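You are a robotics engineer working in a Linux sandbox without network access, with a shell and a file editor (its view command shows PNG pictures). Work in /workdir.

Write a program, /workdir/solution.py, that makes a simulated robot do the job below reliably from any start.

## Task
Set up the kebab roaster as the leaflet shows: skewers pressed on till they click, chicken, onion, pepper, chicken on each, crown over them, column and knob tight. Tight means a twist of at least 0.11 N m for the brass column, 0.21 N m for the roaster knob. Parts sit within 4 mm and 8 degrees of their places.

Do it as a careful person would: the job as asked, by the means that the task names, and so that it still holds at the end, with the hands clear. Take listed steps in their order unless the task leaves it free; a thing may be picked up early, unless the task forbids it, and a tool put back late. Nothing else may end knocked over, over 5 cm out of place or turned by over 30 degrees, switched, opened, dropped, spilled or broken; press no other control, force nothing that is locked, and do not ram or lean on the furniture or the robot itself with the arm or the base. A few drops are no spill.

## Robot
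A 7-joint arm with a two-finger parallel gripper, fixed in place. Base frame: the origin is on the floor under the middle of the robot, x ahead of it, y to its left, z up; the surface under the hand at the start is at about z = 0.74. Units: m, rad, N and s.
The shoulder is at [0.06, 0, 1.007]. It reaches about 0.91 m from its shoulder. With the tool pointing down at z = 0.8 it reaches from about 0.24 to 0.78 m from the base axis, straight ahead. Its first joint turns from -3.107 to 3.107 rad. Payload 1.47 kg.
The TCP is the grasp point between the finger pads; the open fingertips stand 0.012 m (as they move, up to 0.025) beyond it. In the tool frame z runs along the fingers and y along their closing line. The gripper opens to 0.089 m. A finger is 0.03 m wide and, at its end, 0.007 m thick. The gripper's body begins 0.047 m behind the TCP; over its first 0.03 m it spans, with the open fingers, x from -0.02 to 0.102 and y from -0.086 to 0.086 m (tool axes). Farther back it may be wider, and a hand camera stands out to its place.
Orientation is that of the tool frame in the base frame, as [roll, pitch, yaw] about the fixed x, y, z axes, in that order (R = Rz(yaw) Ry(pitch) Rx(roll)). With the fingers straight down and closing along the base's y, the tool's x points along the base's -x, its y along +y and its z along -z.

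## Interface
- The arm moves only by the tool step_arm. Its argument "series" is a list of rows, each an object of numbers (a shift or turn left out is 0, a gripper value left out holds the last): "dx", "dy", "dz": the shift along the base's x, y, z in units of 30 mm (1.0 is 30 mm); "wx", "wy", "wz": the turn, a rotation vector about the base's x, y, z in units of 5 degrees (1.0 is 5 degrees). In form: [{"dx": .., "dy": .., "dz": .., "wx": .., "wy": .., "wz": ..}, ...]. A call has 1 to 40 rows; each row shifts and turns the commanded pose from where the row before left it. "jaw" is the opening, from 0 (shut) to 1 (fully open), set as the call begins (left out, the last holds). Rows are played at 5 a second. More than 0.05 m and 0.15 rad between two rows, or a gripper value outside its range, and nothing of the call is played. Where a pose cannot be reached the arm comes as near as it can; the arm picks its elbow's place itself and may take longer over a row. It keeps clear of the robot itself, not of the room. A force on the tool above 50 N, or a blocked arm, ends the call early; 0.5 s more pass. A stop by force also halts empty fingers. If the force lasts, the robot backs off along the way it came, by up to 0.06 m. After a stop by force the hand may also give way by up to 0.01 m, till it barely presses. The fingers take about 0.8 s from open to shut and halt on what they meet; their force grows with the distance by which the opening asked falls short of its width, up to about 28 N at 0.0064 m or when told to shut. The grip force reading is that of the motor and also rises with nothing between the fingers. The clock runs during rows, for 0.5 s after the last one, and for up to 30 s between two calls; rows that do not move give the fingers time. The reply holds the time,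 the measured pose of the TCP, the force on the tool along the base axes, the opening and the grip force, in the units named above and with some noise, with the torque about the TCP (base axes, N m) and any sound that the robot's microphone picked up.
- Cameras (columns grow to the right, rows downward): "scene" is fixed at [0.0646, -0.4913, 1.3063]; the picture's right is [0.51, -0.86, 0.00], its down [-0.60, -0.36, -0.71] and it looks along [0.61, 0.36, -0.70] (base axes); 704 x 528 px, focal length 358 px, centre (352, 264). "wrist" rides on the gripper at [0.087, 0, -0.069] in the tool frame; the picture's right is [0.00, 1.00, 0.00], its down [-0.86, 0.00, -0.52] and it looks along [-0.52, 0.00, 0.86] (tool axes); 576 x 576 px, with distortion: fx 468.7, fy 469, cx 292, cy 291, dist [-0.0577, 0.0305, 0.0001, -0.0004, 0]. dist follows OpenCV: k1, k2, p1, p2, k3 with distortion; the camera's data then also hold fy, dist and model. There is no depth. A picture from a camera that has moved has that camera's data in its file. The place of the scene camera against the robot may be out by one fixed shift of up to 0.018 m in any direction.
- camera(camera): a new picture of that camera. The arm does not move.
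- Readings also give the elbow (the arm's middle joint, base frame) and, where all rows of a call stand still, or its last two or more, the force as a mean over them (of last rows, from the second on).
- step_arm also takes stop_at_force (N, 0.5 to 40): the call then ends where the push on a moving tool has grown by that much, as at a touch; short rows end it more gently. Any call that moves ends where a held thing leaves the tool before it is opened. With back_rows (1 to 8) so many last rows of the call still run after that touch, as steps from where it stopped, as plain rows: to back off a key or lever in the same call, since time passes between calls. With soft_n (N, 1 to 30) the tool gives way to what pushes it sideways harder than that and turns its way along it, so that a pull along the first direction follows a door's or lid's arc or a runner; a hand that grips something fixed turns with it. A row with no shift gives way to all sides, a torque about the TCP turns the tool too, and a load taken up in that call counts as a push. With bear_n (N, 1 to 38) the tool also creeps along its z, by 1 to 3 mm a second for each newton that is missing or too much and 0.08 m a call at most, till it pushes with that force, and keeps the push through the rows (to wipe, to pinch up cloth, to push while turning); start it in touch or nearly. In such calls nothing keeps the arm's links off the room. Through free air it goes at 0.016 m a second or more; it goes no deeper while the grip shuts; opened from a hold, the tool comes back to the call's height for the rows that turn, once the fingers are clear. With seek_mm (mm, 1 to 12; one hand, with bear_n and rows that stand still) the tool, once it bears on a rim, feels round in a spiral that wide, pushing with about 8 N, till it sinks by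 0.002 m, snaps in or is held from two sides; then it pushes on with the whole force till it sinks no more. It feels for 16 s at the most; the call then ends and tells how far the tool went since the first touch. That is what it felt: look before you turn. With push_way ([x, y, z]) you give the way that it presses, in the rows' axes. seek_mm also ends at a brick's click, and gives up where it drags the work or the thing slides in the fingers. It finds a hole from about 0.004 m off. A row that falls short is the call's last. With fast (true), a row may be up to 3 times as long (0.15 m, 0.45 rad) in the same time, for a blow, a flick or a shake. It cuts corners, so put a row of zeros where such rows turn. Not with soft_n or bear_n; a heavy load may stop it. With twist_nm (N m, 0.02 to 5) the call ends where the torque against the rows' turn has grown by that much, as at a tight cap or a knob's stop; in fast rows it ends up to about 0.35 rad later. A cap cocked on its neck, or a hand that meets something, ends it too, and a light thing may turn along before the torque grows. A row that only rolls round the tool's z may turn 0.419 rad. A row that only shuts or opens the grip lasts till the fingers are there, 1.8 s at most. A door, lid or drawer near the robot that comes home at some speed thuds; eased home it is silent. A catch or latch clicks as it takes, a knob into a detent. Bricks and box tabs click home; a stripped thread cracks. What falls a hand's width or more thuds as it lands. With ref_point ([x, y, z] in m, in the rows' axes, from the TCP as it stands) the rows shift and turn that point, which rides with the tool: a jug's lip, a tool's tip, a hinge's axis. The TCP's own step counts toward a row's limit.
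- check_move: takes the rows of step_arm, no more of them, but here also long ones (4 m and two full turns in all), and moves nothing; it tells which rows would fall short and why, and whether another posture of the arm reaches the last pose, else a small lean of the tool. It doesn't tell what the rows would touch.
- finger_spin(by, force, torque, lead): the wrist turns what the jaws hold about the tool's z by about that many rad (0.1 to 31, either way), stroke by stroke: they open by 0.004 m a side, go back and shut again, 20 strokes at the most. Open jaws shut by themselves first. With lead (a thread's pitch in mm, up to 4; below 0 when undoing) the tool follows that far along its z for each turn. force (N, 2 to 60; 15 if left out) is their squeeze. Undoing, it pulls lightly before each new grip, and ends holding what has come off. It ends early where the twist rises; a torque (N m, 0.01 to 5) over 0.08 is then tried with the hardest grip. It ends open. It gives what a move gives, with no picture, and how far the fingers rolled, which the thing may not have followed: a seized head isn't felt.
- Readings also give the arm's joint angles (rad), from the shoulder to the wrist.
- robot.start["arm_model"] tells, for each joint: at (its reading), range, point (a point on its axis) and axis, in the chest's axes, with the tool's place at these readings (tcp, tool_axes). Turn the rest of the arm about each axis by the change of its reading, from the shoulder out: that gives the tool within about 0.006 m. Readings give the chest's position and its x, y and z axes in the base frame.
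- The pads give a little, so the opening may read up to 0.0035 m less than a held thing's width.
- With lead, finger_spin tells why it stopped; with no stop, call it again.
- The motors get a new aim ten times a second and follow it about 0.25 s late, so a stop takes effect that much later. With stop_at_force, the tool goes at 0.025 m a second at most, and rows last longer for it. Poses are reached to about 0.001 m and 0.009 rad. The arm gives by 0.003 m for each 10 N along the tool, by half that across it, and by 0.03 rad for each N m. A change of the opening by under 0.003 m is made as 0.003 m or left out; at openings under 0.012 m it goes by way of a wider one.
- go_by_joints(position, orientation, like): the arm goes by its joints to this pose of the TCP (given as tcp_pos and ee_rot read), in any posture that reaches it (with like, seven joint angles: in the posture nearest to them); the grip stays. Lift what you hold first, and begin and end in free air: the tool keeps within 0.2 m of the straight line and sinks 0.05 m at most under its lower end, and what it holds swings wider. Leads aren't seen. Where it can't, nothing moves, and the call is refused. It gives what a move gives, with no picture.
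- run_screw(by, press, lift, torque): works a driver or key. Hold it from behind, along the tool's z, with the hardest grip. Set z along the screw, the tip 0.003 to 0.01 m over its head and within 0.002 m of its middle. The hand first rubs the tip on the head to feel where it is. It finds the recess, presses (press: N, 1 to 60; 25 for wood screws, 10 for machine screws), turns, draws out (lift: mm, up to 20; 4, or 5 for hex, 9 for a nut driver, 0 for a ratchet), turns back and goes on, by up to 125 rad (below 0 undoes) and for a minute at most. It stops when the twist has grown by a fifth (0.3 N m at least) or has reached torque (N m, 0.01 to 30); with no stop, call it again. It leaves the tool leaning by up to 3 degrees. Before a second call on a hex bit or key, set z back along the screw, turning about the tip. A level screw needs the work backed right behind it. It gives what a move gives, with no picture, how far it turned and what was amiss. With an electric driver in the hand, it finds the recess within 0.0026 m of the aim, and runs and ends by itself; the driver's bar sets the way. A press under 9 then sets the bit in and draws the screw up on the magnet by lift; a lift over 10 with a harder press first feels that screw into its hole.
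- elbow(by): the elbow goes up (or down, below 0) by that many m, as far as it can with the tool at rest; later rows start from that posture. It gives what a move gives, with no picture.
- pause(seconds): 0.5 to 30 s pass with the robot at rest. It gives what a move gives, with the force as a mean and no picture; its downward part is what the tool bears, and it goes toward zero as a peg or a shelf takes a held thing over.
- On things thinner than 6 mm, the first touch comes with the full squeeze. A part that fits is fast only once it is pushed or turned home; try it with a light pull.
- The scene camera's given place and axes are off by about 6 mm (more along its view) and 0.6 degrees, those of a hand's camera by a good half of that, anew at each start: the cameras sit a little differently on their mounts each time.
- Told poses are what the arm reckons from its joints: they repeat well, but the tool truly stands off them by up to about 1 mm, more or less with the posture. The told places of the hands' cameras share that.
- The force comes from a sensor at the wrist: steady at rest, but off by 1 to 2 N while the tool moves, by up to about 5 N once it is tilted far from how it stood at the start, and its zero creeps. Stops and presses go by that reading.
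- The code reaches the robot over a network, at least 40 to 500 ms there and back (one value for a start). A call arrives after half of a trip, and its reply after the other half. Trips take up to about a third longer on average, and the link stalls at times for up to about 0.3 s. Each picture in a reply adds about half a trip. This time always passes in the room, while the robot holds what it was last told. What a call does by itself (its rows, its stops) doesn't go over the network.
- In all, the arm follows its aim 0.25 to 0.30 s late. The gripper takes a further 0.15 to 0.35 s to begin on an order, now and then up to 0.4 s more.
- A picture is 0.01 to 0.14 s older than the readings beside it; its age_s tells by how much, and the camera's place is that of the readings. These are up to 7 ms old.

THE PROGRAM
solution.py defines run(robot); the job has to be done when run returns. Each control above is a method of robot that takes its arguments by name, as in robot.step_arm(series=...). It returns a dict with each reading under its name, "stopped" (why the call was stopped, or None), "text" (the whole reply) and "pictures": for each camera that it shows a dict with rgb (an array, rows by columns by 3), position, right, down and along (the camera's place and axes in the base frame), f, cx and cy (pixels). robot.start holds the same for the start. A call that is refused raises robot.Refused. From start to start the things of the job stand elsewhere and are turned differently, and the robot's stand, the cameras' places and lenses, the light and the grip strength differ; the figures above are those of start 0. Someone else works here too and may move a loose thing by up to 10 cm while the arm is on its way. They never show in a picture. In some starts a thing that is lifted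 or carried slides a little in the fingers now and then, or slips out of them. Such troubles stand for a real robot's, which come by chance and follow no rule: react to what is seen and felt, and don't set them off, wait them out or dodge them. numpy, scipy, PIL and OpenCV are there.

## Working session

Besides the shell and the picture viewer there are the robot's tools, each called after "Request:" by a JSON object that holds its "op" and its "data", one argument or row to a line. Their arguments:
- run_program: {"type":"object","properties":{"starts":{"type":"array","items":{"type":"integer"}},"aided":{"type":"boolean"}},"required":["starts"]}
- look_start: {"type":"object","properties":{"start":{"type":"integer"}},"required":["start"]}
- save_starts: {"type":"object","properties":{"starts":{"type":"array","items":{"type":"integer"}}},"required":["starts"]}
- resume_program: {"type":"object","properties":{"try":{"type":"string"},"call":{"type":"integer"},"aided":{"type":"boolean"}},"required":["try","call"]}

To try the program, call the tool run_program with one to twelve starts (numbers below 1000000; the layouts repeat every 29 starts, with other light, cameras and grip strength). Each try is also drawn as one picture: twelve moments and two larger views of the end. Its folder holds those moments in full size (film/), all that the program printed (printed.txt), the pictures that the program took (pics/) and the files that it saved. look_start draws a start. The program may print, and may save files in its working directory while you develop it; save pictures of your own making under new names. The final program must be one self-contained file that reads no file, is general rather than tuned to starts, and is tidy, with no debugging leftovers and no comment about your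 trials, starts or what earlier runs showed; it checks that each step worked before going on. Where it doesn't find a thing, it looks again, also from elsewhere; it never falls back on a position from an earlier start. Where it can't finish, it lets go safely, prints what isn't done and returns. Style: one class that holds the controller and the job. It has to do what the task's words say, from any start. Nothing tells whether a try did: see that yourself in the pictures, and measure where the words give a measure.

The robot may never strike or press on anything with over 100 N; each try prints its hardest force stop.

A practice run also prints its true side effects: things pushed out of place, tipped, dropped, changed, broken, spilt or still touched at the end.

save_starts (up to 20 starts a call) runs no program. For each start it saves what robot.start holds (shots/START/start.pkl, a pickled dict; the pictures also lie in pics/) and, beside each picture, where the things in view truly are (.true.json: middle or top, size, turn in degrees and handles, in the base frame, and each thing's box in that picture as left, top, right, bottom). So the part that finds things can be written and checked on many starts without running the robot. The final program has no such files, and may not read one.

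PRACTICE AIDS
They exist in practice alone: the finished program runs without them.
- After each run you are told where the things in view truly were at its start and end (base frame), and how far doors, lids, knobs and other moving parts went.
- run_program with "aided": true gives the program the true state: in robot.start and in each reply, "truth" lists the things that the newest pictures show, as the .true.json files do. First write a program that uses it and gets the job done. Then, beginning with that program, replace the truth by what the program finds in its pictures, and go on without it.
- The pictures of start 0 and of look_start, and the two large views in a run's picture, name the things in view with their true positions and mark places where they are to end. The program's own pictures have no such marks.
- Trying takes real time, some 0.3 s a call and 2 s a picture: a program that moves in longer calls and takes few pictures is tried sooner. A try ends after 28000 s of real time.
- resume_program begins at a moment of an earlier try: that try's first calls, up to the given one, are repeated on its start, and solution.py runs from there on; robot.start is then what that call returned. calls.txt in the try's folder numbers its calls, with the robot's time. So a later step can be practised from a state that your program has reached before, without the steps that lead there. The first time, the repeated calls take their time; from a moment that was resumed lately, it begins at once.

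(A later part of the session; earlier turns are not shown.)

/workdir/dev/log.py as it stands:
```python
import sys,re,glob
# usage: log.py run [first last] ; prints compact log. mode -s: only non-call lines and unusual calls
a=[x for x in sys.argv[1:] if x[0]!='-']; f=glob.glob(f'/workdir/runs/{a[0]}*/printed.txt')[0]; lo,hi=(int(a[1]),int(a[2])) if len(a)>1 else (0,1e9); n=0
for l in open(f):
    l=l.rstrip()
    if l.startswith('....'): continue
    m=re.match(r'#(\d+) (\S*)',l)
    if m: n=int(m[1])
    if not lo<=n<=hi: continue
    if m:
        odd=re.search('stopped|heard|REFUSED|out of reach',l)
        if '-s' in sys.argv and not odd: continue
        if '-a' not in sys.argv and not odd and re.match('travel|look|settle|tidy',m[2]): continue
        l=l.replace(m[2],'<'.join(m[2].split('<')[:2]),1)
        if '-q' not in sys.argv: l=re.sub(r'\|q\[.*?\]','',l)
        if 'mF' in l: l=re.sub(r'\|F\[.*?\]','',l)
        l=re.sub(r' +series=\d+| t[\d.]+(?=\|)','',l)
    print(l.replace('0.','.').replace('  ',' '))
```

Request:
{"op": "run_program", "data": {
  "starts": [58,66,63,75]
}}

```text
start 58: the program ran to its end; ended at 770 s after 212 calls; force stops 0; side effects: none; picture: runs/009_start58/film.png
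truly, at the start (base frame, m): roaster pan middle [0.47, -0.08, 0.766], turned -89.0 degrees; chicken chunk middle [0.407, 0.196, 0.765], turned 10.0 degrees; onion round middle [0.646, 0.134, 0.756], turned -99.0 degrees; green pepper chunk middle [0.58, 0.127, 0.759], turned -89.0 degrees; chicken chunk middle [0.629, -0.05, 0.765], turned -20.0 degrees; chicken chunk middle [0.306, 0.143, 0.765], turned 177.0 degrees; onion round middle [0.522, 0.143, 0.76], turned 108.0 degrees; green pepper chunk middle [0.578, 0.205, 0.759], turned -89.0 degrees; chicken chunk middle [0.457, 0.13, 0.765], turned -115.0 degrees; chicken chunk middle [0.314, 0.053, 0.765], turned 76.0 degrees; onion round middle [0.487, 0.265, 0.76], turned 7.0 degrees; green pepper chunk middle [0.577, 0.283, 0.759], turned -89.0 degrees; chicken chunk middle [0.408, 0.356, 0.759], turned 19.0 degrees; three-armed crown middle [0.366, -0.433, 0.759], turned -169.0 degrees; upright skewer middle [0.349, -0.288, 0.821], turned -89.0 degrees; upright skewer middle [0.424, -0.287, 0.821], turned -89.0 degrees
truly, at the end (base frame, m): roaster pan middle [0.471, -0.08, 0.766], turned -90.0 degrees; chicken chunk middle [0.407, 0.196, 0.765], turned 10.0 degrees; onion round middle [0.646, 0.134, 0.756], turned -99.0 degrees; green pepper chunk middle [0.58, 0.127, 0.759], turned -89.0 degrees; chicken chunk middle [0.629, -0.05, 0.765], turned -20.0 degrees; chicken chunk middle [0.306, 0.143, 0.765], turned 177.0 degrees; onion round middle [0.522, 0.143, 0.76], turned 108.0 degrees; green pepper chunk middle [0.578, 0.205, 0.759], turned -89.0 degrees; chicken chunk middle [0.457, 0.13, 0.765], turned -115.0 degrees; chicken chunk middle [0.314, 0.053, 0.765], turned 76.0 degrees; onion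 round middle [0.487, 0.265, 0.76], turned 7.0 degrees; green pepper chunk middle [0.577, 0.283, 0.759], turned -89.0 degrees; chicken chunk middle [0.408, 0.356, 0.759], turned 19.0 degrees; three-armed crown middle [0.366, -0.433, 0.759], turned -169.0 degrees; upright skewer middle [0.536, -0.08, 0.827], turned -15.0 degrees; upright skewer middle [0.329, 0.268, 0.821], turned 71.0 degrees
                                                                                                   ..........                                                                                                                                                                                                                                                                                                  ..........                                                                                                                                                                                                                                                                                                  ..........                                                                                                                                                                                                                                                                                                  ..........                                                                                                                                                                                                                                                                                                  ..........                                                                                                                                                                                                                                                                                                  ..........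                                                                                                                                                                                                                                                                                                  ..........                                                                                                                                                                                                                                                                                                  ..........

start 66: the program ran to its end; ended at 539 s after 161 calls; force stops 0; side effects: none; picture: runs/009_start66/film.png
truly, at the start (base frame, m): roaster pan middle [0.404, 0.46, 0.766], turned 39.0 degrees; chicken chunk middle [0.089, 0.46, 0.765], turned -49.0 degrees; onion round middle [0.201, 0.656, 0.76], turned -169.0 degrees; green pepper chunk middle [0.286, 0.675, 0.759], turned -45.0 degrees; chicken chunk middle [0.173, 0.562, 0.765], turned -45.0 degrees; chicken chunk middle [-0.017, 0.648, 0.765], turned -146.0 degrees; onion round middle [0.142, 0.401, 0.76], turned -68.0 degrees; green pepper chunk middle [0.231, 0.73, 0.759], turned -45.0 degrees; chicken chunk middle [0.12, 0.627, 0.765], turned 170.0 degrees; chicken chunk middle [-0.032, 0.566, 0.765], turned 95.0 degrees; onion round middle [0.035, 0.505, 0.76], turned -51.0 degrees; green pepper chunk middle [0.176, 0.786, 0.759], turned -45.0 degrees; chicken chunk middle [0.025, 0.603, 0.765], turned 152.0 degrees; three-armed crown middle [0.66, 0.142, 0.754], turned -157.0 degrees; upright skewer middle [0.407, 0.216, 0.821], turned -45.0 degrees; upright skewer middle [0.46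, 0.269, 0.821], turned -45.0 degrees
truly, at the end (base frame, m): roaster pan middle [0.404, 0.46, 0.766], turned 39.0 degrees; chicken chunk middle [0.089, 0.46, 0.765], turned -49.0 degrees; onion round middle [0.201, 0.656, 0.76], turned -169.0 degrees; green pepper chunk middle [0.286, 0.675, 0.759], turned -45.0 degrees; chicken chunk middle [0.173, 0.562, 0.765], turned -45.0 degrees; chicken chunk middle [-0.017, 0.648, 0.765], turned -146.0 degrees; onion round middle [0.142, 0.401, 0.76], turned -68.0 degrees; green pepper chunk middle [0.231, 0.73, 0.759], turned -45.0 degrees; chicken chunk middle [0.12, 0.627, 0.765], turned 170.0 degrees; chicken chunk middle [-0.032, 0.566, 0.765], turned 95.0 degrees; onion round middle [0.035, 0.505, 0.76], turned -51.0 degrees; green pepper chunk middle [0.176, 0.786, 0.759], turned -45.0 degrees; chicken chunk middle [0.025, 0.603, 0.765], turned 152.0 degrees; three-armed crown middle [0.66, 0.142, 0.754], turned -158.0 degrees; upright skewer middle [0.407, 0.216, 0.821], turned -45.0 degrees; upright skewer middle [0.46, 0.269, 0.821], turned -45.0 degrees
                                                                                                   ..........                                                                                                                                                                                                                                                                                                  ..........                                                                                                                                                                                                                                                                                                  ..........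                                                                                                                                                                                                                                                                                                  ..........                                                                                                                                                                                                                                                                                                  ..........                                                                                                                                                                                                                                                                                                  ..........                                                                                                                                                                                                                                                                                                  ..........                                                                                                                                                                                                                                                                                                  ..........

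start 63: the program ran to its end; ended at 659 s after 235 calls; force stops 0; side effects: none; picture: runs/009_start63/film.png
truly, at the start (base frame, m): roaster pan middle [0.462, -0.036, 0.766], turned -89.0 degrees; chicken chunk middle [0.269, 0.379, 0.761], turned 82.0 degrees; onion round middle [0.304, -0.088, 0.76], turned -30.0 degrees; green pepper chunk middle [0.574, 0.17, 0.759], turned -89.0 degrees; chicken chunk middle [0.307, -0.022, 0.765], turned -176.0 degrees; chicken chunk middle [0.509, 0.248, 0.765], turned -89.0 degrees; onion round middle [0.64, 0.085, 0.756], turned -84.0 degrees; green pepper chunk middle [0.573, 0.248, 0.759], turned -89.0 degrees; chicken chunk middle [0.641, 0.355, 0.759], turned 108.0 degrees; chicken chunk middle [0.27, 0.125, 0.765], turned -35.0 degrees; onion round middle [0.471, 0.382, 0.756], turned -110.0 degrees; green pepper chunk middle [0.572, 0.326, 0.759], turned -89.0 degrees; chicken chunk middle [0.423, 0.23, 0.765], turned -16.0 degrees; three-armed crown middle [0.429, -0.452, 0.759], turned 164.0 degrees; upright skewer middle [0.339, -0.243, 0.821], turned -89.0 degrees; upright skewer middle [0.414, -0.242, 0.821], turned -89.0 degrees
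truly, at the end (base frame, m): roaster pan middle [0.398, 0.333, 0.777], turned 30.0 degrees; chicken chunk middle [0.266, 0.38, 0.76], turned 79.0 degrees; onion round middle [0.304, -0.088, 0.76], turned -30.0 degrees; green pepper chunk middle [0.574, 0.17, 0.759], turned -89.0 degrees; chicken chunk middle [0.307, -0.022, 0.765], turned -176.0 degrees; chicken chunk middle [0.509, 0.248, 0.765], turned -89.0 degrees; onion round middle [0.641, 0.085, 0.756], turned -84.0 degrees; green pepper chunk middle [0.573, 0.248, 0.759], turned -89.0 degrees; chicken chunk middle [0.641, 0.355, 0.759], turned 108.0 degrees; chicken chunk middle [0.27, 0.125, 0.765], turned -35.0 degrees; green pepper chunk middle [0.572, 0.326, 0.759], turned -89.0 degrees; chicken chunk middle [0.436, 0.233, 0.765], turned -16.0 degrees; three-armed crown middle [0.429, -0.452, 0.759], turned 164.0 degrees; upright skewer middle [0.339, -0.243, 0.821], turned -89.0 degrees; upright skewer middle [0.414, -0.242, 0.821], turned -89.0 degrees; upright skewer middle [0.489, -0.241, 0.821], turned -89.0 degrees
                                                                                                   ..........                                                                                                                                                                                                                                                                                                  ..........                                                                                                                                                                                                                                                                                                  ..........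                                                                                                                                                                                                                                                                                                  ..........                                                                                                                                                                                                                                                                                                  ..........                                                                                                                                                                                                                                                                                                  ..........                                                                                                                                                                                                                                                                                                  ..........                                                                                                                                                                                                                                                                                                  ..........

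start 75: the program ran to its end; ended at 424 s after 143 calls; force stops 0; side effects: none; picture: runs/009_start75/film.png
truly, at the start (base frame, m): roaster pan middle [0.527, 0.411, 0.766], turned -37.0 degrees; chicken chunk middle [0.252, 0.598, 0.765], turned 126.0 degrees; onion round middle [0.341, 0.571, 0.76], turned -91.0 degrees; green pepper chunk middle [0.428, 0.605, 0.759], turned -45.0 degrees; chicken chunk middle [0.378, 0.231, 0.765], turned 160.0 degrees; chicken chunk middle [0.337, 0.291, 0.765], turned -103.0 degrees; onion round middle [0.211, 0.395, 0.76], turned -18.0 degrees; green pepper chunk middle [0.373, 0.66, 0.759], turned -45.0 degrees; chicken chunk middle [0.238, 0.683, 0.765], turned 34.0 degrees; chicken chunk middle [0.115, 0.516, 0.765], turned 28.0 degrees; onion round middle [0.146, 0.624, 0.757], turned -132.0 degrees; green pepper chunk middle [0.317, 0.715, 0.759], turned -45.0 degrees; chicken chunk middle [0.272, 0.332, 0.765], turned 160.0 degrees; three-armed crown middle [0.761, 0.168, 0.759], turned 23.0 degrees; upright skewer middle [0.548, 0.145, 0.821], turned -45.0 degrees; upright skewer middle [0.601, 0.198, 0.821], turned -45.0 degrees
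truly, at the end (base frame, m): roaster pan middle [0.309, 0.404, 0.778], turned 82.0 degrees; chicken chunk middle [0.252, 0.598, 0.765], turned 126.0 degrees; onion round middle [0.341, 0.571, 0.76], turned -91.0 degrees; green pepper chunk middle [0.428, 0.605, 0.759], turned -45.0 degrees; chicken chunk middle [0.378, 0.231, 0.765], turned 160.0 degrees; chicken chunk middle [0.337, 0.291, 0.765], turned -103.0 degrees; onion round middle [0.211, 0.395, 0.76], turned -18.0 degrees; green pepper chunk middle [0.373, 0.66, 0.759], turned -45.0 degrees; chicken chunk middle [0.238, 0.683, 0.765], turned 34.0 degrees; chicken chunk middle [0.115, 0.516, 0.765], turned 28.0 degrees; onion round middle [0.146, 0.624, 0.757], turned -132.0 degrees; green pepper chunk middle [0.317, 0.715, 0.759], turned -45.0 degrees; chicken chunk middle [0.269, 0.322, 0.765], turned 159.0 degrees; three-armed crown middle [0.761, 0.168, 0.759], turned 23.0 degrees; upright skewer middle [0.548, 0.145, 0.821], turned -45.0 degrees; upright skewer middle [0.601, 0.198, 0.821], turned -45.0 degrees
                                                                                                   ..........                                                                                                                                                                                                                                                                                                  ..........                                                                                                                                                                                                                                                                                                  ..........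                                                                                                                                                                                                                                                                                                  ..........                                                                                                                                                                                                                                                                                                  ..........                                                                                                                                                                                                                                                                                                  ..........                                                                                                                                                                                                                                                                                                  ..........                                                                                                                                                                                                                                                                                                  ..........
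```

```bash
cd /workdir; for n in 58 66 63 75; do echo == $n; grep "^Setback\|^real" runs/009_start$n/printed.txt | cut -c17-100 | tr '\n' ';'; ls -l --time-style=full-iso runs/009_start$n/v*.pkl | awk '{print substr($7,1,8)}' | sort | sed -n '1p;$p' | tr '\n' ' '; done; echo; python3 dev/log.py 009_start63 0 62 | cut -c1-210
```

```text
== 58
 skewer: it did not click.; skewer: it is not where it was seen.; skewer: it is not where it was seen.; skewer: it is not where it was seen.; skewer: it has been moved.; skewer: it is not where it was seen.; skewer: there is no room for the hand.; skewer: it has been moved.;;12:19:25 12:30:17 == 66
 column: it would not go on.; column: it is not between the fingers.; column: there is no room for the hand.; column: there is no room for the hand.; column: there is no room for the hand.; column: there is no room for the hand.; column: there is no room for the hand.;;12:19:24 12:31:15 == 63
 column: it would not go on.; column: it is not seen in its place.; column: the pan was not found.; column: the pan was not found.; column: the pan was not found.; column: the pan was not found.; column: the pan was not found.;;12:19:24 12:29:43 == 75
 column: it is not seen in its place.; column: the pan was not found.; column: the pan was not found.; column: the pan was not found.; column: the pan was not found.; column: the pan was not found.; column: the pan was not found.;;12:19:24 12:25:43 
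STEP column [.   .   .0056] real 0
  mount [-.0017 -.0004 .0076 -.0014 -.001 -.0038] pan [ .4615 -.0369 .754 ] yaw -89 tilt .0 s .54
  pan [-.0081 .1158] [-.0001] .5
  stock pepper 3 [.78 .71 .25 .24 .24]
  stock chicken 6 [.77 .74 .73 .66 .58 .46 .36 .29]
  stock onion 3 [.65 .55 .24 .14 .13]
  stock column 1 [.62 .19 .19]
  stock crown 1 [.62 .19 .16]
  stock knob 1 [.71 .52 .32]
  stock skewer 3 [.52 .52 .51 .24 .19]
  examine moved 1 column [ .5637 -.2406 .754 ] yaw -1 tilt .0 s .65 | column [ .5638 -.2404 .7543] yaw 58 tilt .1 s .65
  choose .01 [ .564 -.241 .862 2.079 .   .034]
  again [.1709 .4902] .52
#28 rise<lower stop_at_force=8|[.5637,-.2405,.8618]|F[.0,.7,-.4]|T[-.11,.0,.02]|gap.034|gf.0
#30 set_gap<grasp jaw=.0|[.5638,-.2406,.862]|mF[.28,.27,-.42]|T[-.07,.03,.02]|gap.0182|gf28.5
#31 rise<fetch|[.5639,-.24,.8919]|F[.4,.2,-3.2]|T[-.03,.06,.01]|gap.0182|gf27.6
  held [ -.1  . 108. ] [-.2 -. ] .00 | still [ .6 -.1 107.7] [-.3 .1] .67 | slid [ 6.3 .2 95.4] [-8.5 -.5] .86 SLID
  choose .0 [ .467 -.043 .857 2.269 .149 .032]
  held [ 6.3 .2 95.4] [-8.5 -.5] .86 | still [ 6.4 -.1 95.5] [-8.5 -.5] .79 | slid [ 7.1 -.1 93.9] [-8.3 -.5] .79
  pan [-.3556 -.3258] [-.0049] .36
#40 rise<lower stop_at_force=5|[.4672,-.0428,.8734]|F[.4,.1,-3.1]|T[-.01,.06,.03]|gap.0182|gf28.3|stopped in row 3: the force on the tool changed by as much as was asked; the commanded pose now lies on the row'
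#41 rise<lower stop_at_force=8|[.4677,-.0429,.8711]|F[.5,.2,-3.1]|T[-.03,.05,.03]|gap.0182|gf28.1|stopped in row 5: the force on the tool changed by as much as was asked; the commanded pose now lies on the row'
#42 rise<slide_on|[.4673,-.0428,.8759]|F[.0,-.1,-3.4]|T[.02,.0,.01]|gap.0182|gf27.8
#48 rise<lower stop_at_force=5|[.4665,-.0422,.8714]|F[.2,.7,-3.3]|T[-.1,.03,.03]|gap.0182|gf28.7|stopped in row 5: the force on the tool changed by as much as was asked; the commanded pose now lies on the row's
#49 rise<lower stop_at_force=8|[.4668,-.0423,.8714]|F[.0,.3,-3.1]|T[-.04,-.02,.02]|gap.0182|gf27.9|stopped in row 4: the force on the tool changed by as much as was asked; the commanded pose now lies on the row
#50 rise<slide_on|[.4655,-.0421,.8745]|F[-.1,.1,-3.1]|T[-.01,-.01,.02]|gap.0182|gf27.5
#56 rise<lower stop_at_force=5|[.4673,-.0436,.871]|F[-.2,.3,-2.4]|T[-.07,-.01,.02]|gap.0182|gf27.7|stopped in row 5: the force on the tool changed by as much as was asked; the commanded pose now lies on the row
#57 rise<lower stop_at_force=8|[.4676,-.0437,.871]|F[.1,.5,-3.1]|T[-.09,-.01,.03]|gap.0182|gf27.8|stopped in row 4: the force on the tool changed by as much as was asked; the commanded pose now lies on the row'
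#58 rise<slide_on|[.4663,-.044,.8742]|F[.0,.3,-3.2]|T[-.04,-.01,.02]|gap.0182|gf27.2
```

```bash
cd /workdir && wc -l src/*.py && cat src/c_job.py
```

```text
   566 src/a_head.py
   113 src/b_arm.py
   531 src/c_job.py
  1201 src/main.py
  2411 total


# ---------------------------------------------------------------- the job

COLUMN_TORQUE, KNOB_TORQUE = 0.17, 0.29
SEEN = 0.33


class KebabRoaster:
    """A step that goes wrong raises RuntimeError; the work place is then looked over and the step tried again."""

    def __init__(self, robot):
        self.robot = robot
        self.reading = robot.start
        self.mount = np.zeros(6)
        self.board_tint = np.zeros(2)
        self.board = self.pan = None
        self.held = None  # in the tool frame
        self.mounted = []  # in the pan's frame
        self.loose, self.doubted = [], []
        self.take_measured_pose()

    # ---- moving

    def measured(self):
        return np.array(self.reading['tcp_pos'], float), Rotation.from_euler('xyz', self.reading['ee_rot']).as_matrix()

    def take_measured_pose(self):
        self.place, self.axes = self.measured()
        self.heading = np.arctan2(-self.axes[0, 1], self.axes[1, 1])
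        self.pitch = np.arctan2(self.axes[:, 2] @ level(self.heading), -self.axes[2, 2])

    def follow(self, poses, step=0.044, rest=2, **options):
        """Moves through poses (place, heading, pitch); False if the arm was stopped."""
        rows = []
        for place, heading, pitch in poses:
            axes = hand(heading, pitch)
            shift, spin = place - self.place, turn_between(self.axes, axes)
            count = int(np.ceil(max(length(shift) / step, length(spin) / 0.145) - 1e-4))
            if count:
                values = np.concatenate([shift / 0.03, np.degrees(spin) / 5]) / count
                rows += [dict(zip(('dx', 'dy', 'dz', 'wx', 'wy', 'wz'), values.tolist()))] * count
            self.place, self.axes, self.heading, self.pitch = np.array(place, float), axes, heading, pitch
        rows += [{'dx': 0.0}] * (rest if rows else 1)
        for first in range(0, len(rows), 40):
            self.reading = self.robot.step_arm(series=rows[first:first + 40], **options)
            stopped = self.reading['stopped'] or any(key.startswith('out of reach') for key in self.reading)
            if stopped:
                self.take_measured_pose()
            self.check_hold()
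            if stopped:
                return False
        return True

    def check_hold(self):
        if self.held and self.reading['finger_gap'] < 0.5 * min(self.held.shape.width, self.held.shape.height):
            self.held = None
            raise RuntimeError('it is not between the fingers')

    def clear_height(self):
        """The height of the TCP at which the hand and its load pass over everything."""
        hang = length(placed(self.held, self.held.shape.points)).max() if self.held and self.held.shape in POSTS else 0
        return CLEAR_Z + max(hang, 0.045 if self.held else 0.025)

    def route(self, place, heading, pitch):
        """Poses that lead up, round the shoulder above everything on the table, and down."""
        ends = []
        for p, h, t, roll in ((self.place, self.heading, self.pitch, self.reading['joint angles'][6]),
                              (place, heading, pitch, posture(place, hand(heading, pitch))[0][6])):
            unwound = bearing(p) + np.pi - roll
            ends.append([bearing(p), length((p - SHOULDER)[:2]), p[2], unwound + wrap(h - unwound), t])
        start, end = np.array(ends)
        share = np.linspace(0, 1, 400)[:, None]
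        over = start + (end - start) * share
        over[:, 2] = np.maximum(over[:, 2], self.clear_height())
        if abs((end - start)[3] - (end - start)[0]) > 1.0:
            over[:, 4] *= np.clip(np.abs(share[:, 0] - 0.5) * 4 - 1, 0, 1)
        path = np.concatenate([start + (over[0] - start) * share, over, over[-1] + (end - over[-1]) * share])
        axes = hand(path[:, 3], path[:, 4])
        places = within_reach(SHOULDER * [1, 1, 0] + level(path[:, 0]) * path[:, 1:2] + UP * path[:, 2:3], axes)
        effort = np.maximum(length(np.diff(places, axis=0)) / 0.040, length(np.diff(path[:, 3:], axis=0)) / 0.125)
        poses = []
        for first in (0, 400, 800):
            done = np.cumsum(effort[first:first + 399])
            marks = np.linspace(0, done[-1], int(np.ceil(done[-1] - 1e-3)) + 1)[1:]
            poses += [(places[i], *path[i, 3:]) for i in first + 1 + np.searchsorted(done, marks - 1e-9)]
        return poses + [(place, heading, pitch)]

    def travel(self, place, heading, pitch, gap=None):
        options = {} if gap is None else {'jaw': float(min(gap / FULL_GAP, 1))}
        for attempt in range(3):
            if attempt or abs(self.reading['joint angles'][2]) > 0.7:
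                self.tidy_posture()
            if self.follow(self.route(place, heading, pitch), **options):
                return
        raise RuntimeError('the arm could not get there')

    def tidy_posture(self):
        """Brings the elbow back up, well above the table."""
        height = max(self.place[2], self.clear_height() + 0.06)
        self.follow([(within_reach(at_height(self.place, height), self.axes), self.heading, self.pitch)], rest=0)
        radius = np.clip(length((self.place - SHOULDER)[:2]), 0.36, 0.5)
        place = at_height(SHOULDER + radius * level(bearing(self.place)), height)
        axes = hand(bearing(place) + np.pi - np.clip(self.reading['joint angles'][6], -1.8, 1.8), 0.0)
        try:
            self.reading = self.robot.go_by_joints(position=place.tolist(), like=posture(place, axes)[0].tolist(),
                                                   orientation=Rotation.from_matrix(axes).as_euler('xyz').tolist())
        except self.robot.Refused:
            return
        self.take_measured_pose()

    def settle(self, place, heading, pitch, tolerance):
        """Goes straight to a pose in free air, and trims it by the readings."""
        for _ in range(5):
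            now, axes = self.measured()
            if (length((now - place) * [1, 1, 0.5]) < tolerance
                    and length(turn_between(hand(heading, pitch), axes)) < 10 * tolerance):
                return
            self.place = self.place + 0.7 * (now - self.place)
            self.axes = turn(0.7 * turn_between(self.axes, axes)) @ self.axes
            if not self.follow([(place, heading, pitch)], step=0.02):
                raise RuntimeError('the arm was stopped')

    def rise(self, by, step=0.02, **options):
        self.follow([(self.place + UP * by, self.heading, self.pitch)], step=step, rest=0, **options)

    def lower(self, by, force, step=0.002):
        """Goes down until something pushes back with a force; gives the way that was left."""
        goal = self.measured()[0][2] - by
        self.rise(-by, step, stop_at_force=force)
        return self.measured()[0][2] - goal

    def set_gap(self, gap):
        self.follow([], jaw=float(min(gap / FULL_GAP, 1)))

    # ---- looking

    def look(self):
        view = remount(make_view(self.robot.camera(camera='wrist')['pictures']['wrist']), self.mount)
        view.board_tint = self.board_tint
        place, axes = self.measured()
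        return masked(view, place + corners(hand_boxes(self.reading['finger_gap'])[:3]) @ axes.T)

    def look_from(self, target, distance, heading, pitch):
        """A picture of a target from about that distance, heading and pitch, as the arm allows."""
        headings, pitches, distances = (a.ravel() for a in np.meshgrid(
            heading + np.radians(np.arange(-180, 180, 10)), pitch + np.arange(-6, 7) * 0.1,
            distance * np.array([0.85, 1, 1.15, 1.3, 1.5])))
        axes = hand(headings, pitches)
        sight = hand(headings, pitches + CAMERA_LEAN)[..., 2]
        places = target - sight * distances[:, None] - axes @ CAMERA_PLACE
        cost = (strain(places, axes) + np.abs(headings - heading) + 2 * np.abs(pitches - pitch)
                + 3 * np.abs(distances / distance - 1))
        cost[(places[:, 2] < self.clear_height()) | (pitches < -0.8)] = np.inf
        i = cost.argmin()
        if not np.isfinite(cost[i]):
            raise RuntimeError('there is no place to look from')
        self.travel(places[i], headings[i], pitches[i], None if self.held else FULL_GAP)
        return without(self.look(), [self.load()] if self.held else [])

    def overview(self, attempt=0):
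        """Pictures of the whole board; each attempt takes them from other sides."""
        away, left = compass(self.board.axes[:, 0]), self.board.axes[:, 1]
        sides = (-0.31, 0.0, 0.31)[::1 if (self.place - self.board.place) @ left < 0 else -1]
        heading = away + np.pi + (0, 0.7, -0.7)[attempt % 3]
        return [self.look_from(self.board.place + side * left, 0.47 + 0.04 * min(attempt, 2), heading, -0.45) for side in sides]

    def survey(self, attempt):
        """Finds the board and the pan, and gauges the hand camera on the pan."""
        self.tidy_posture()
        scene = self.robot.camera(camera='scene') if attempt else self.robot.start
        self.board = find_board([make_view(scene['pictures']['scene'])])
        views = self.overview(attempt)
        place = find_disc(views, find_board(views))
        close = [self.look_from(place, 0.28, bearing(place) + side, pitch)
                 for side, pitch in ((0.8, 0.0), (1.9, 0.3), (np.pi, 0.0), (4.4, 0.3), (5.5, -0.2))]
        mount, pan = fit_mount(views + close, place)
        print('   mount', mount, _d(pan))  #DBG
        if pan.score < SEEN:
            raise RuntimeError('the pan was not found')
        self.mount, self.pan = mount, pan
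        self.board = refine(find_board(views), views, [0.02, 0.02, 0], [0, 0, 0.05], (14, 8, 4, 2))
        self.board_tint[:] = np.median(np.concatenate([tint(v.rgb[blueness(v.rgb) > 0.08]) for v in views]), 0)
        return views

    def on_roaster(self):
        return [thing(item.shape, placed(self.pan, item.place), self.pan.axes @ item.axes) for item in self.mounted]

    def track_pan(self, views):
        """Follows the pan's small shifts in some pictures; False if it had to be looked for anew."""
        pan = refine(self.pan, views, [0.002, 0.002, 0], [0, 0, 0.02], (3, 2, 2))
        if pan.score < 0.85 * self.pan.score:
            pan = best([pan, fit_pan(pan.shape, views, pan.place, 0.025)])
< truncated lines 234-285 >
... in the base frame."""
        place, axes = self.measured()
        return thing(self.held.shape, place + axes @ self.held.place, axes @ self.held.axes, self.held.score)

    def watch_load(self, view):
        """Measures how the held thing sits between the fingers."""
        place, axes = self.measured()
        view = Item(**{**vars(view), 'place': (view.place - place) @ axes, 'axes': axes.T @ view.axes})
        still = refine(self.held, [view], 0.0005, (0.005, 0.005, 0.03), (8, 5, 3, 2))
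        slid = fit_slid(self.held, view)
        print('   held', _h(self.held), '| still', _h(still), '| slid', _h(slid), 'SLID' * bool(slid.score > still.score + 0.06))  #DBG
        self.held = slid if slid.score > still.score + 0.06 else still
        if self.held.score < 0.25:
            raise RuntimeError('it does not sit well between the fingers')

    def obstacles(self):
        """Points on the leaflet behind the board, on the wall to its left and on all the things."""
        across, up = np.meshgrid(np.arange(-0.6, 0.6, 0.015), np.arange(0, 0.4, 0.015))
        leaflet = np.stack([0.245 + 0.56 * up, np.clip(across, -0.205, 0.24), up - 0.015], -1)
        wall = np.stack([across, np.full_like(up, 0.6), up], -1)
        room = placed(self.board, np.concatenate([leaflet, wall]).reshape(-1, 3))
        return np.concatenate([room] + [cloud(item) for item in self.loose + [self.pan]])

    def ground_gap(self, place, axes, gap):
        """How far the hand is above the board or the table."""
        points = place + np.linspace(*np.split(corners(hand_boxes(gap)), 2, 1), 9).reshape(-1, 3) @ axes.T
        beyond = (np.abs((points - self.board.place) @ self.board.axes)[:, :2] - BOARD_HALF).max(1)
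        return (points[:, 2] - np.interp(beyond, [0.003, 0.010], [BOARD_Z, TABLE_Z])).min()

    def choose(self, options, lift):
        """The best of some hand poses (cost, place, heading, pitch, gap) that the arm can come down to."""
        costs, places, headings, pitches, gaps = (np.array(column) for column in zip(*options))
        axes, points = hand(headings, pitches), self.obstacles()
        roll = posture(places, axes)[0][:, 6] - self.reading['joint angles'][6]
        costs = costs + strain(places, axes) + strain(places + UP * lift, axes) + 0.04 * np.abs(roll)
        least, choice = np.inf, None
        for i in np.argsort(costs):
            if costs[i] >= least:
                break
            free = clearance(places[i], axes[i], gaps[i], points)
            cost = costs[i] + 150 * max(0.010 - free, 0) if free > 0.001 else np.inf
            if cost < least:
                least, choice = cost, options[i][1:]
        print('   choose', round(least, 2), choice and np.hstack(choice).round(3))  #DBG
        if choice is None:
            raise RuntimeError('there is no room for the hand')
        return choice

    def plan_grasp(self, item):
        kind, options = item.shape, []
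        for point, heading, cost in grips(item):
            lean = np.arctan2(-item.axes[:, 2] @ level(heading), item.axes[2, 2])
            span = np.ptp(placed(item, kind.points) @ level(heading + np.pi / 2)) if kind in FOOD else kind.width
            for pitch in PITCHES:
                axes = hand(heading, pitch)
                place = point - 0.012 * axes[:, 2]
                lift = max(0.002 - self.ground_gap(place, axes, span), 0.001 - self.ground_gap(place, axes, span + 0.016), 0)
                options += [(cost + 3 * abs(wrap(pitch - lean)) + pitch ** 2 + 100 * lift + 40 * (0.016 - room),
                             place + UP * lift, heading, pitch, span + room) for room in (0.016, 0.008)]
        return self.choose(options, 0.03)

    def grasp(self, item):
        place, heading, pitch, gap = self.plan_grasp(item)
        self.travel(place + UP * 0.03, heading, pitch, gap)
        again = refine(item, [self.look()], [0.001, 0.001, 0], 0)
        print('   again', 1000 * (again.place - item.place)[:2], round(again.score, 2))  #DBG
        if again.score < 0.25:
            raise RuntimeError('it has been moved')
        place = place + (again.place - item.place) / 2
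        self.settle(place + UP * 0.03, heading, pitch, 0.0015)
        if self.lower(self.measured()[0][2] - place[2], 8, 0.005) > 0.004:
            raise RuntimeError('the fingers met something')
        self.settle(place, heading, pitch, 0.0005 if item.shape in (COLUMN, KNOB) else 0.0012)
        self.set_gap(0.0)
        place, axes = self.measured()
        self.held = thing(item.shape, (again.place - place) @ axes, axes.T @ again.axes)
        self.held.place[1] -= middle(self.held)[1]
        self.check_hold()

    def let_go(self):
        self.held = None
        self.set_gap(self.reading['finger_gap'] + 0.014)
        self.rise(0.03)

    def upright_pitch(self):
        """The hand's pitch at which the held thing stands upright."""
        return np.arctan2(-self.held.axes[0, 2], -self.held.axes[2, 2])

    def set_down(self):
        """Puts the held thing on a free spot of the board: upright, or on its side if the hand cannot tip so far."""
        pitch, kind = self.upright_pitch(), self.held.shape
        if not PITCHES[0] - 0.5 < pitch < PITCHES[-1] + 0.5:
            pitch -= np.sign(pitch) * np.pi / 2
        spots = grid(self.board.place, BOARD_HALF - kind.radius - 0.03, 0.03, compass(self.board.axes[:, 0])).reshape(-1, 3)
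        taken = np.concatenate([cloud(item) for item in self.loose + [self.pan]])
        free = np.array([min(length((taken - spot)[:, :2]).min(), length(spot - self.pan.place) - BOWL.radius) for spot in spots])
        costs = 40 * np.maximum(kind.radius + 0.06 - free, 0) + 3 * np.abs(length((spots - SHOULDER)[:, :2]) - 0.47)
        options, gap = [], self.reading['finger_gap'] + 0.014
        for i in np.argsort(costs)[:12]:
            for heading in np.radians(np.arange(0, 360, 20)):
                for share in (1.0, 0.85, 0.7):
                    tipped = share * np.clip(pitch, PITCHES[0], PITCHES[-1])
                    axes = hand(heading, tipped)
                    body = placed(self.held, kind.points) @ axes.T
                    place = spots[i] - at_height(body.mean(0), body[:, 2].min())
                    place[2] += max(0.002 - self.ground_gap(place, axes, gap), 0)
                    options.append((costs[i] + 8 * abs(tipped - pitch), place, heading, tipped, gap))
        place, heading, pitch, _ = self.choose(options, 0.03)
        self.travel(place + UP * 0.015, heading, pitch)
        self.lower(0.016, 4, 0.003)
        self.loose.append(self.load())
        self.let_go()
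        return self.loose[-1]

    def fetch(self, kind, attempt):
        """Takes a thing of a kind so that it can be held upright; turns it over on the board where needed."""
        item = best(other for other in self.loose if other.shape is kind)
        for _ in range(4):
            item = self.examine(item, attempt)
            listed = min((other for other in self.loose if other.shape is kind), key=lambda other: length(other.place - item.place))
            self.loose = [other for other in self.loose if other is not listed]
            self.grasp(item)
            self.rise(0.03, 0.01)
            self.watch_load(self.look())
            if abs(self.held.axes[1, 2]) < 0.12 and abs(self.upright_pitch()) < (1.05 if kind in POSTS else 0.55):
                return
            item = self.set_down()
        raise RuntimeError('it could not be turned upright')

    def pose_for(self, point, heading):
        """The hand pose that has the held thing upright on a point of the pan's frame."""
        pitch = self.upright_pitch()
        return placed(self.pan, point) - hand(heading, pitch) @ self.held.place, heading, pitch

    def crown_heading(self, near):
        """The nearest heading at which the crown's rings are over the skewers."""
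        arm = hand(near, self.upright_pitch()) @ self.held.axes @ PEGS[0]
        return near + wrap(compass(self.pan.axes @ PEGS[0]) - compass(arm), 2 * np.pi / 3)

    def line_up(self, top, depth):
        """Carries the held thing over the top of a peg, rod or stud and looks at both; gives the heading."""
        kind = self.held.shape
        for _ in range(3):
            headings = [self.crown_heading(h) for h in (0, 2.1, 4.2)] if kind is CROWN else np.radians(np.arange(0, 360, 10))
            inward = compass(-self.pan.axes @ top)
            options = [(6 * length(top[:2]) * abs(wrap(heading - inward)), *self.pose_for(top - UP * depth, heading),
                        kind.width + 0.014) for heading in headings]
            heading = self.choose(options, depth + 0.04)[1]
            self.travel(*self.pose_for(top + UP * 0.04, heading))
            view = self.look()
            self.watch_load(view)
            if self.track_pan([without(view, [self.load()])]) and abs(self.upright_pitch() - self.pitch) < 0.1:
                return self.crown_heading(heading) if kind is CROWN else heading
        raise RuntimeError('it could not be lined up')

    def slide_on(self, top, depth):
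        """Lowers the held thing over a peg, rod or stud, trying a little to each side if it lands on the end."""
        heading = self.line_up(top, depth)
        stride = 0.0025 if self.held.shape in FOOD else 0.0011
        entry = min(depth, 0.012)
        for ahead, aside in ((0, 0), (1, 0), (-1, 0), (0, 1), (0, -1), (2, 0), (-2, 0)):
            place, heading, pitch = self.pose_for(top + UP * 0.005, heading)
            place = place + stride * (ahead * level(heading) + aside * level(heading + np.pi / 2))
            self.settle(place, heading, pitch, 0.4 * stride)
            left = self.lower(0.005 + entry, 5)
            if left > entry - 0.0045:
                left = self.lower(left, 8)
            if left < entry - 0.0045:
                return self.lower(left + depth - entry, 8, 0.005 if depth > 0.03 else 0.002)
            self.rise(0.005 + entry - left)
        raise RuntimeError('it would not go on')

    def grip_upright(self, seat):
        """Takes a new grip from straight above on a thing that is on its peg or stud, unless it has one."""
        if abs(self.pitch) > 0.02 or abs(self.held.place[0]) > 0.0018:
            item = self.load()
            self.let_go()
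            item = thing(item.shape, at_height(placed(self.pan, seat), item.place[2]), upright(item.axes))
            view = self.look_from(middle(item), 0.25, self.heading, 0.2)
            self.grasp(best(refine(moved(item, spin=UP * yaw), [view], [0.0003, 0.0003, 0.002], [0, 0, 0.3])
                            for yaw in (-0.35, 0, 0.35)))

    def height_over(self, kind, seat, side):
        """How far over a seat a picture from one side shows a thing; None if it does not show it."""
        target = placed(self.pan, seat * [0.5, 0.5, 0.7] + UP * kind.height / 2)
        heading = compass(-self.pan.axes @ seat) if length(seat[:2]) else bearing(target) + np.pi
        view = self.look_from(target, 0.3, heading + side, 0.3)
        if not self.track_pan([view]):
            return None
        place = placed(self.pan, seat)
        guess = best(best_shift(thing(kind, place + UP * 0.056, axes), [view], (0, 0, 0.06), 0.002) for axes in yaws(kind, 0.003))
        found = refine(guess, [view], [0.0003, 0.0003, 0.003], [0.02, 0.02, 0.2])
        print('   CONFIRM', kind.name, 1000 * (found.place - place), round(found.score, 2))  #DBG
        return found.place[2] - place[2] if found.score > 0.25 else None

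    def confirm(self, kind, seat):
        for side in (0.3, -0.6, 1.1):
            height = self.height_over(kind, seat, side)
            if height is not None and abs(height) < 0.003:
                self.mounted.append(thing(kind, seat))
                self.pan.shape = roaster_shape(self.mounted)
                return
        raise RuntimeError('it is not seen in its place')

    # ---- the steps

    def screw_on(self, seat, top, torque):
        self.slide_on(UP * top, 0.012)
        self.grip_upright(seat)
        self.held = None
        for _ in range(6):
            self.reading = self.robot.finger_spin(by=31, lead=1, torque=torque)
            self.take_measured_pose()
            if 'torque asked' in (self.reading['stopped'] or ''):
                return self.let_go()
        raise RuntimeError('it did not come tight')

    def screw_column(self, seat):
        self.screw_on(seat, PEG_TOP, COLUMN_TORQUE)

    def screw_knob(self, seat):
        self.screw_on(seat, SEAT + COLUMN.height, KNOB_TORQUE)

    def press_skewer(self, seat):
        self.slide_on(at_height(seat, PEG_TOP), 0.012)
        self.grip_upright(seat)
        for force in (16, 24, 32, 40):
            self.lower(0.04, force)
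            if 'heard' in self.reading:
                return self.let_go()
        raise RuntimeError('it did not click')

    def thread_food(self, seat):
        tip = SEAT + SKEWER.height
        self.slide_on(at_height(seat, tip), min(self.held.place[2] + PALM, tip - seat[2]) - 0.006)
        self.let_go()

    def lay_crown(self, seat):
        top = SEAT + COLUMN.height
        if self.slide_on(UP * top, top - seat[2]) > 0.012:
            raise RuntimeError('its rings did not go over the skewers')
        self.let_go()

    def steps(self):
        """The leaflet's steps, each as the part, its seat in the pan's frame and the way to mount it."""
        steps = [(COLUMN, UP * SEAT, self.screw_column)] + [(SKEWER, peg + UP * SEAT, self.press_skewer) for peg in PEGS]
        height = SEAT + COLLAR
        for kind in (CHICKEN, ONION, PEPPER, CHICKEN):
            steps += [(kind, peg + UP * height, self.thread_food) for peg in PEGS]
            height += kind.height
        height = SEAT + SHOULDER_OF_COLUMN
        return steps + [(CROWN, UP * height, self.lay_crown), (KNOB, UP * (height + CROWN.height), self.screw_knob)]

    def free_hand(self):
        if self.held:
            self.rise(0.03, 0.01)
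            self.set_down()

    def carry_out(self, kind, seat, mount):
        for attempt in range(7):
            try:
                self.free_hand()
                if attempt or not self.pan:
                    self.take_stock(attempt)
                self.fetch(kind, attempt)
                mount(seat)
                self.confirm(kind, seat)
                return True
            except (RuntimeError, self.robot.Refused) as setback:
                print(f'Setback with the {kind.name}: {setback}.')
        return False

    def run(self):
        steps = self.steps()
        while steps and self.carry_out(*steps[0]):
            steps.pop(0)
        if steps:
            print('Not done: ' + ', '.join(kind.name for kind, _, _ in steps) + '.')
        try:
            self.free_hand()
        except (RuntimeError, self.robot.Refused) as setback:
            print(f'The part in the hand could not be put down: {setback}.')
        self.tidy_posture()


def run(robot):
    KebabRoaster(robot).run()
```

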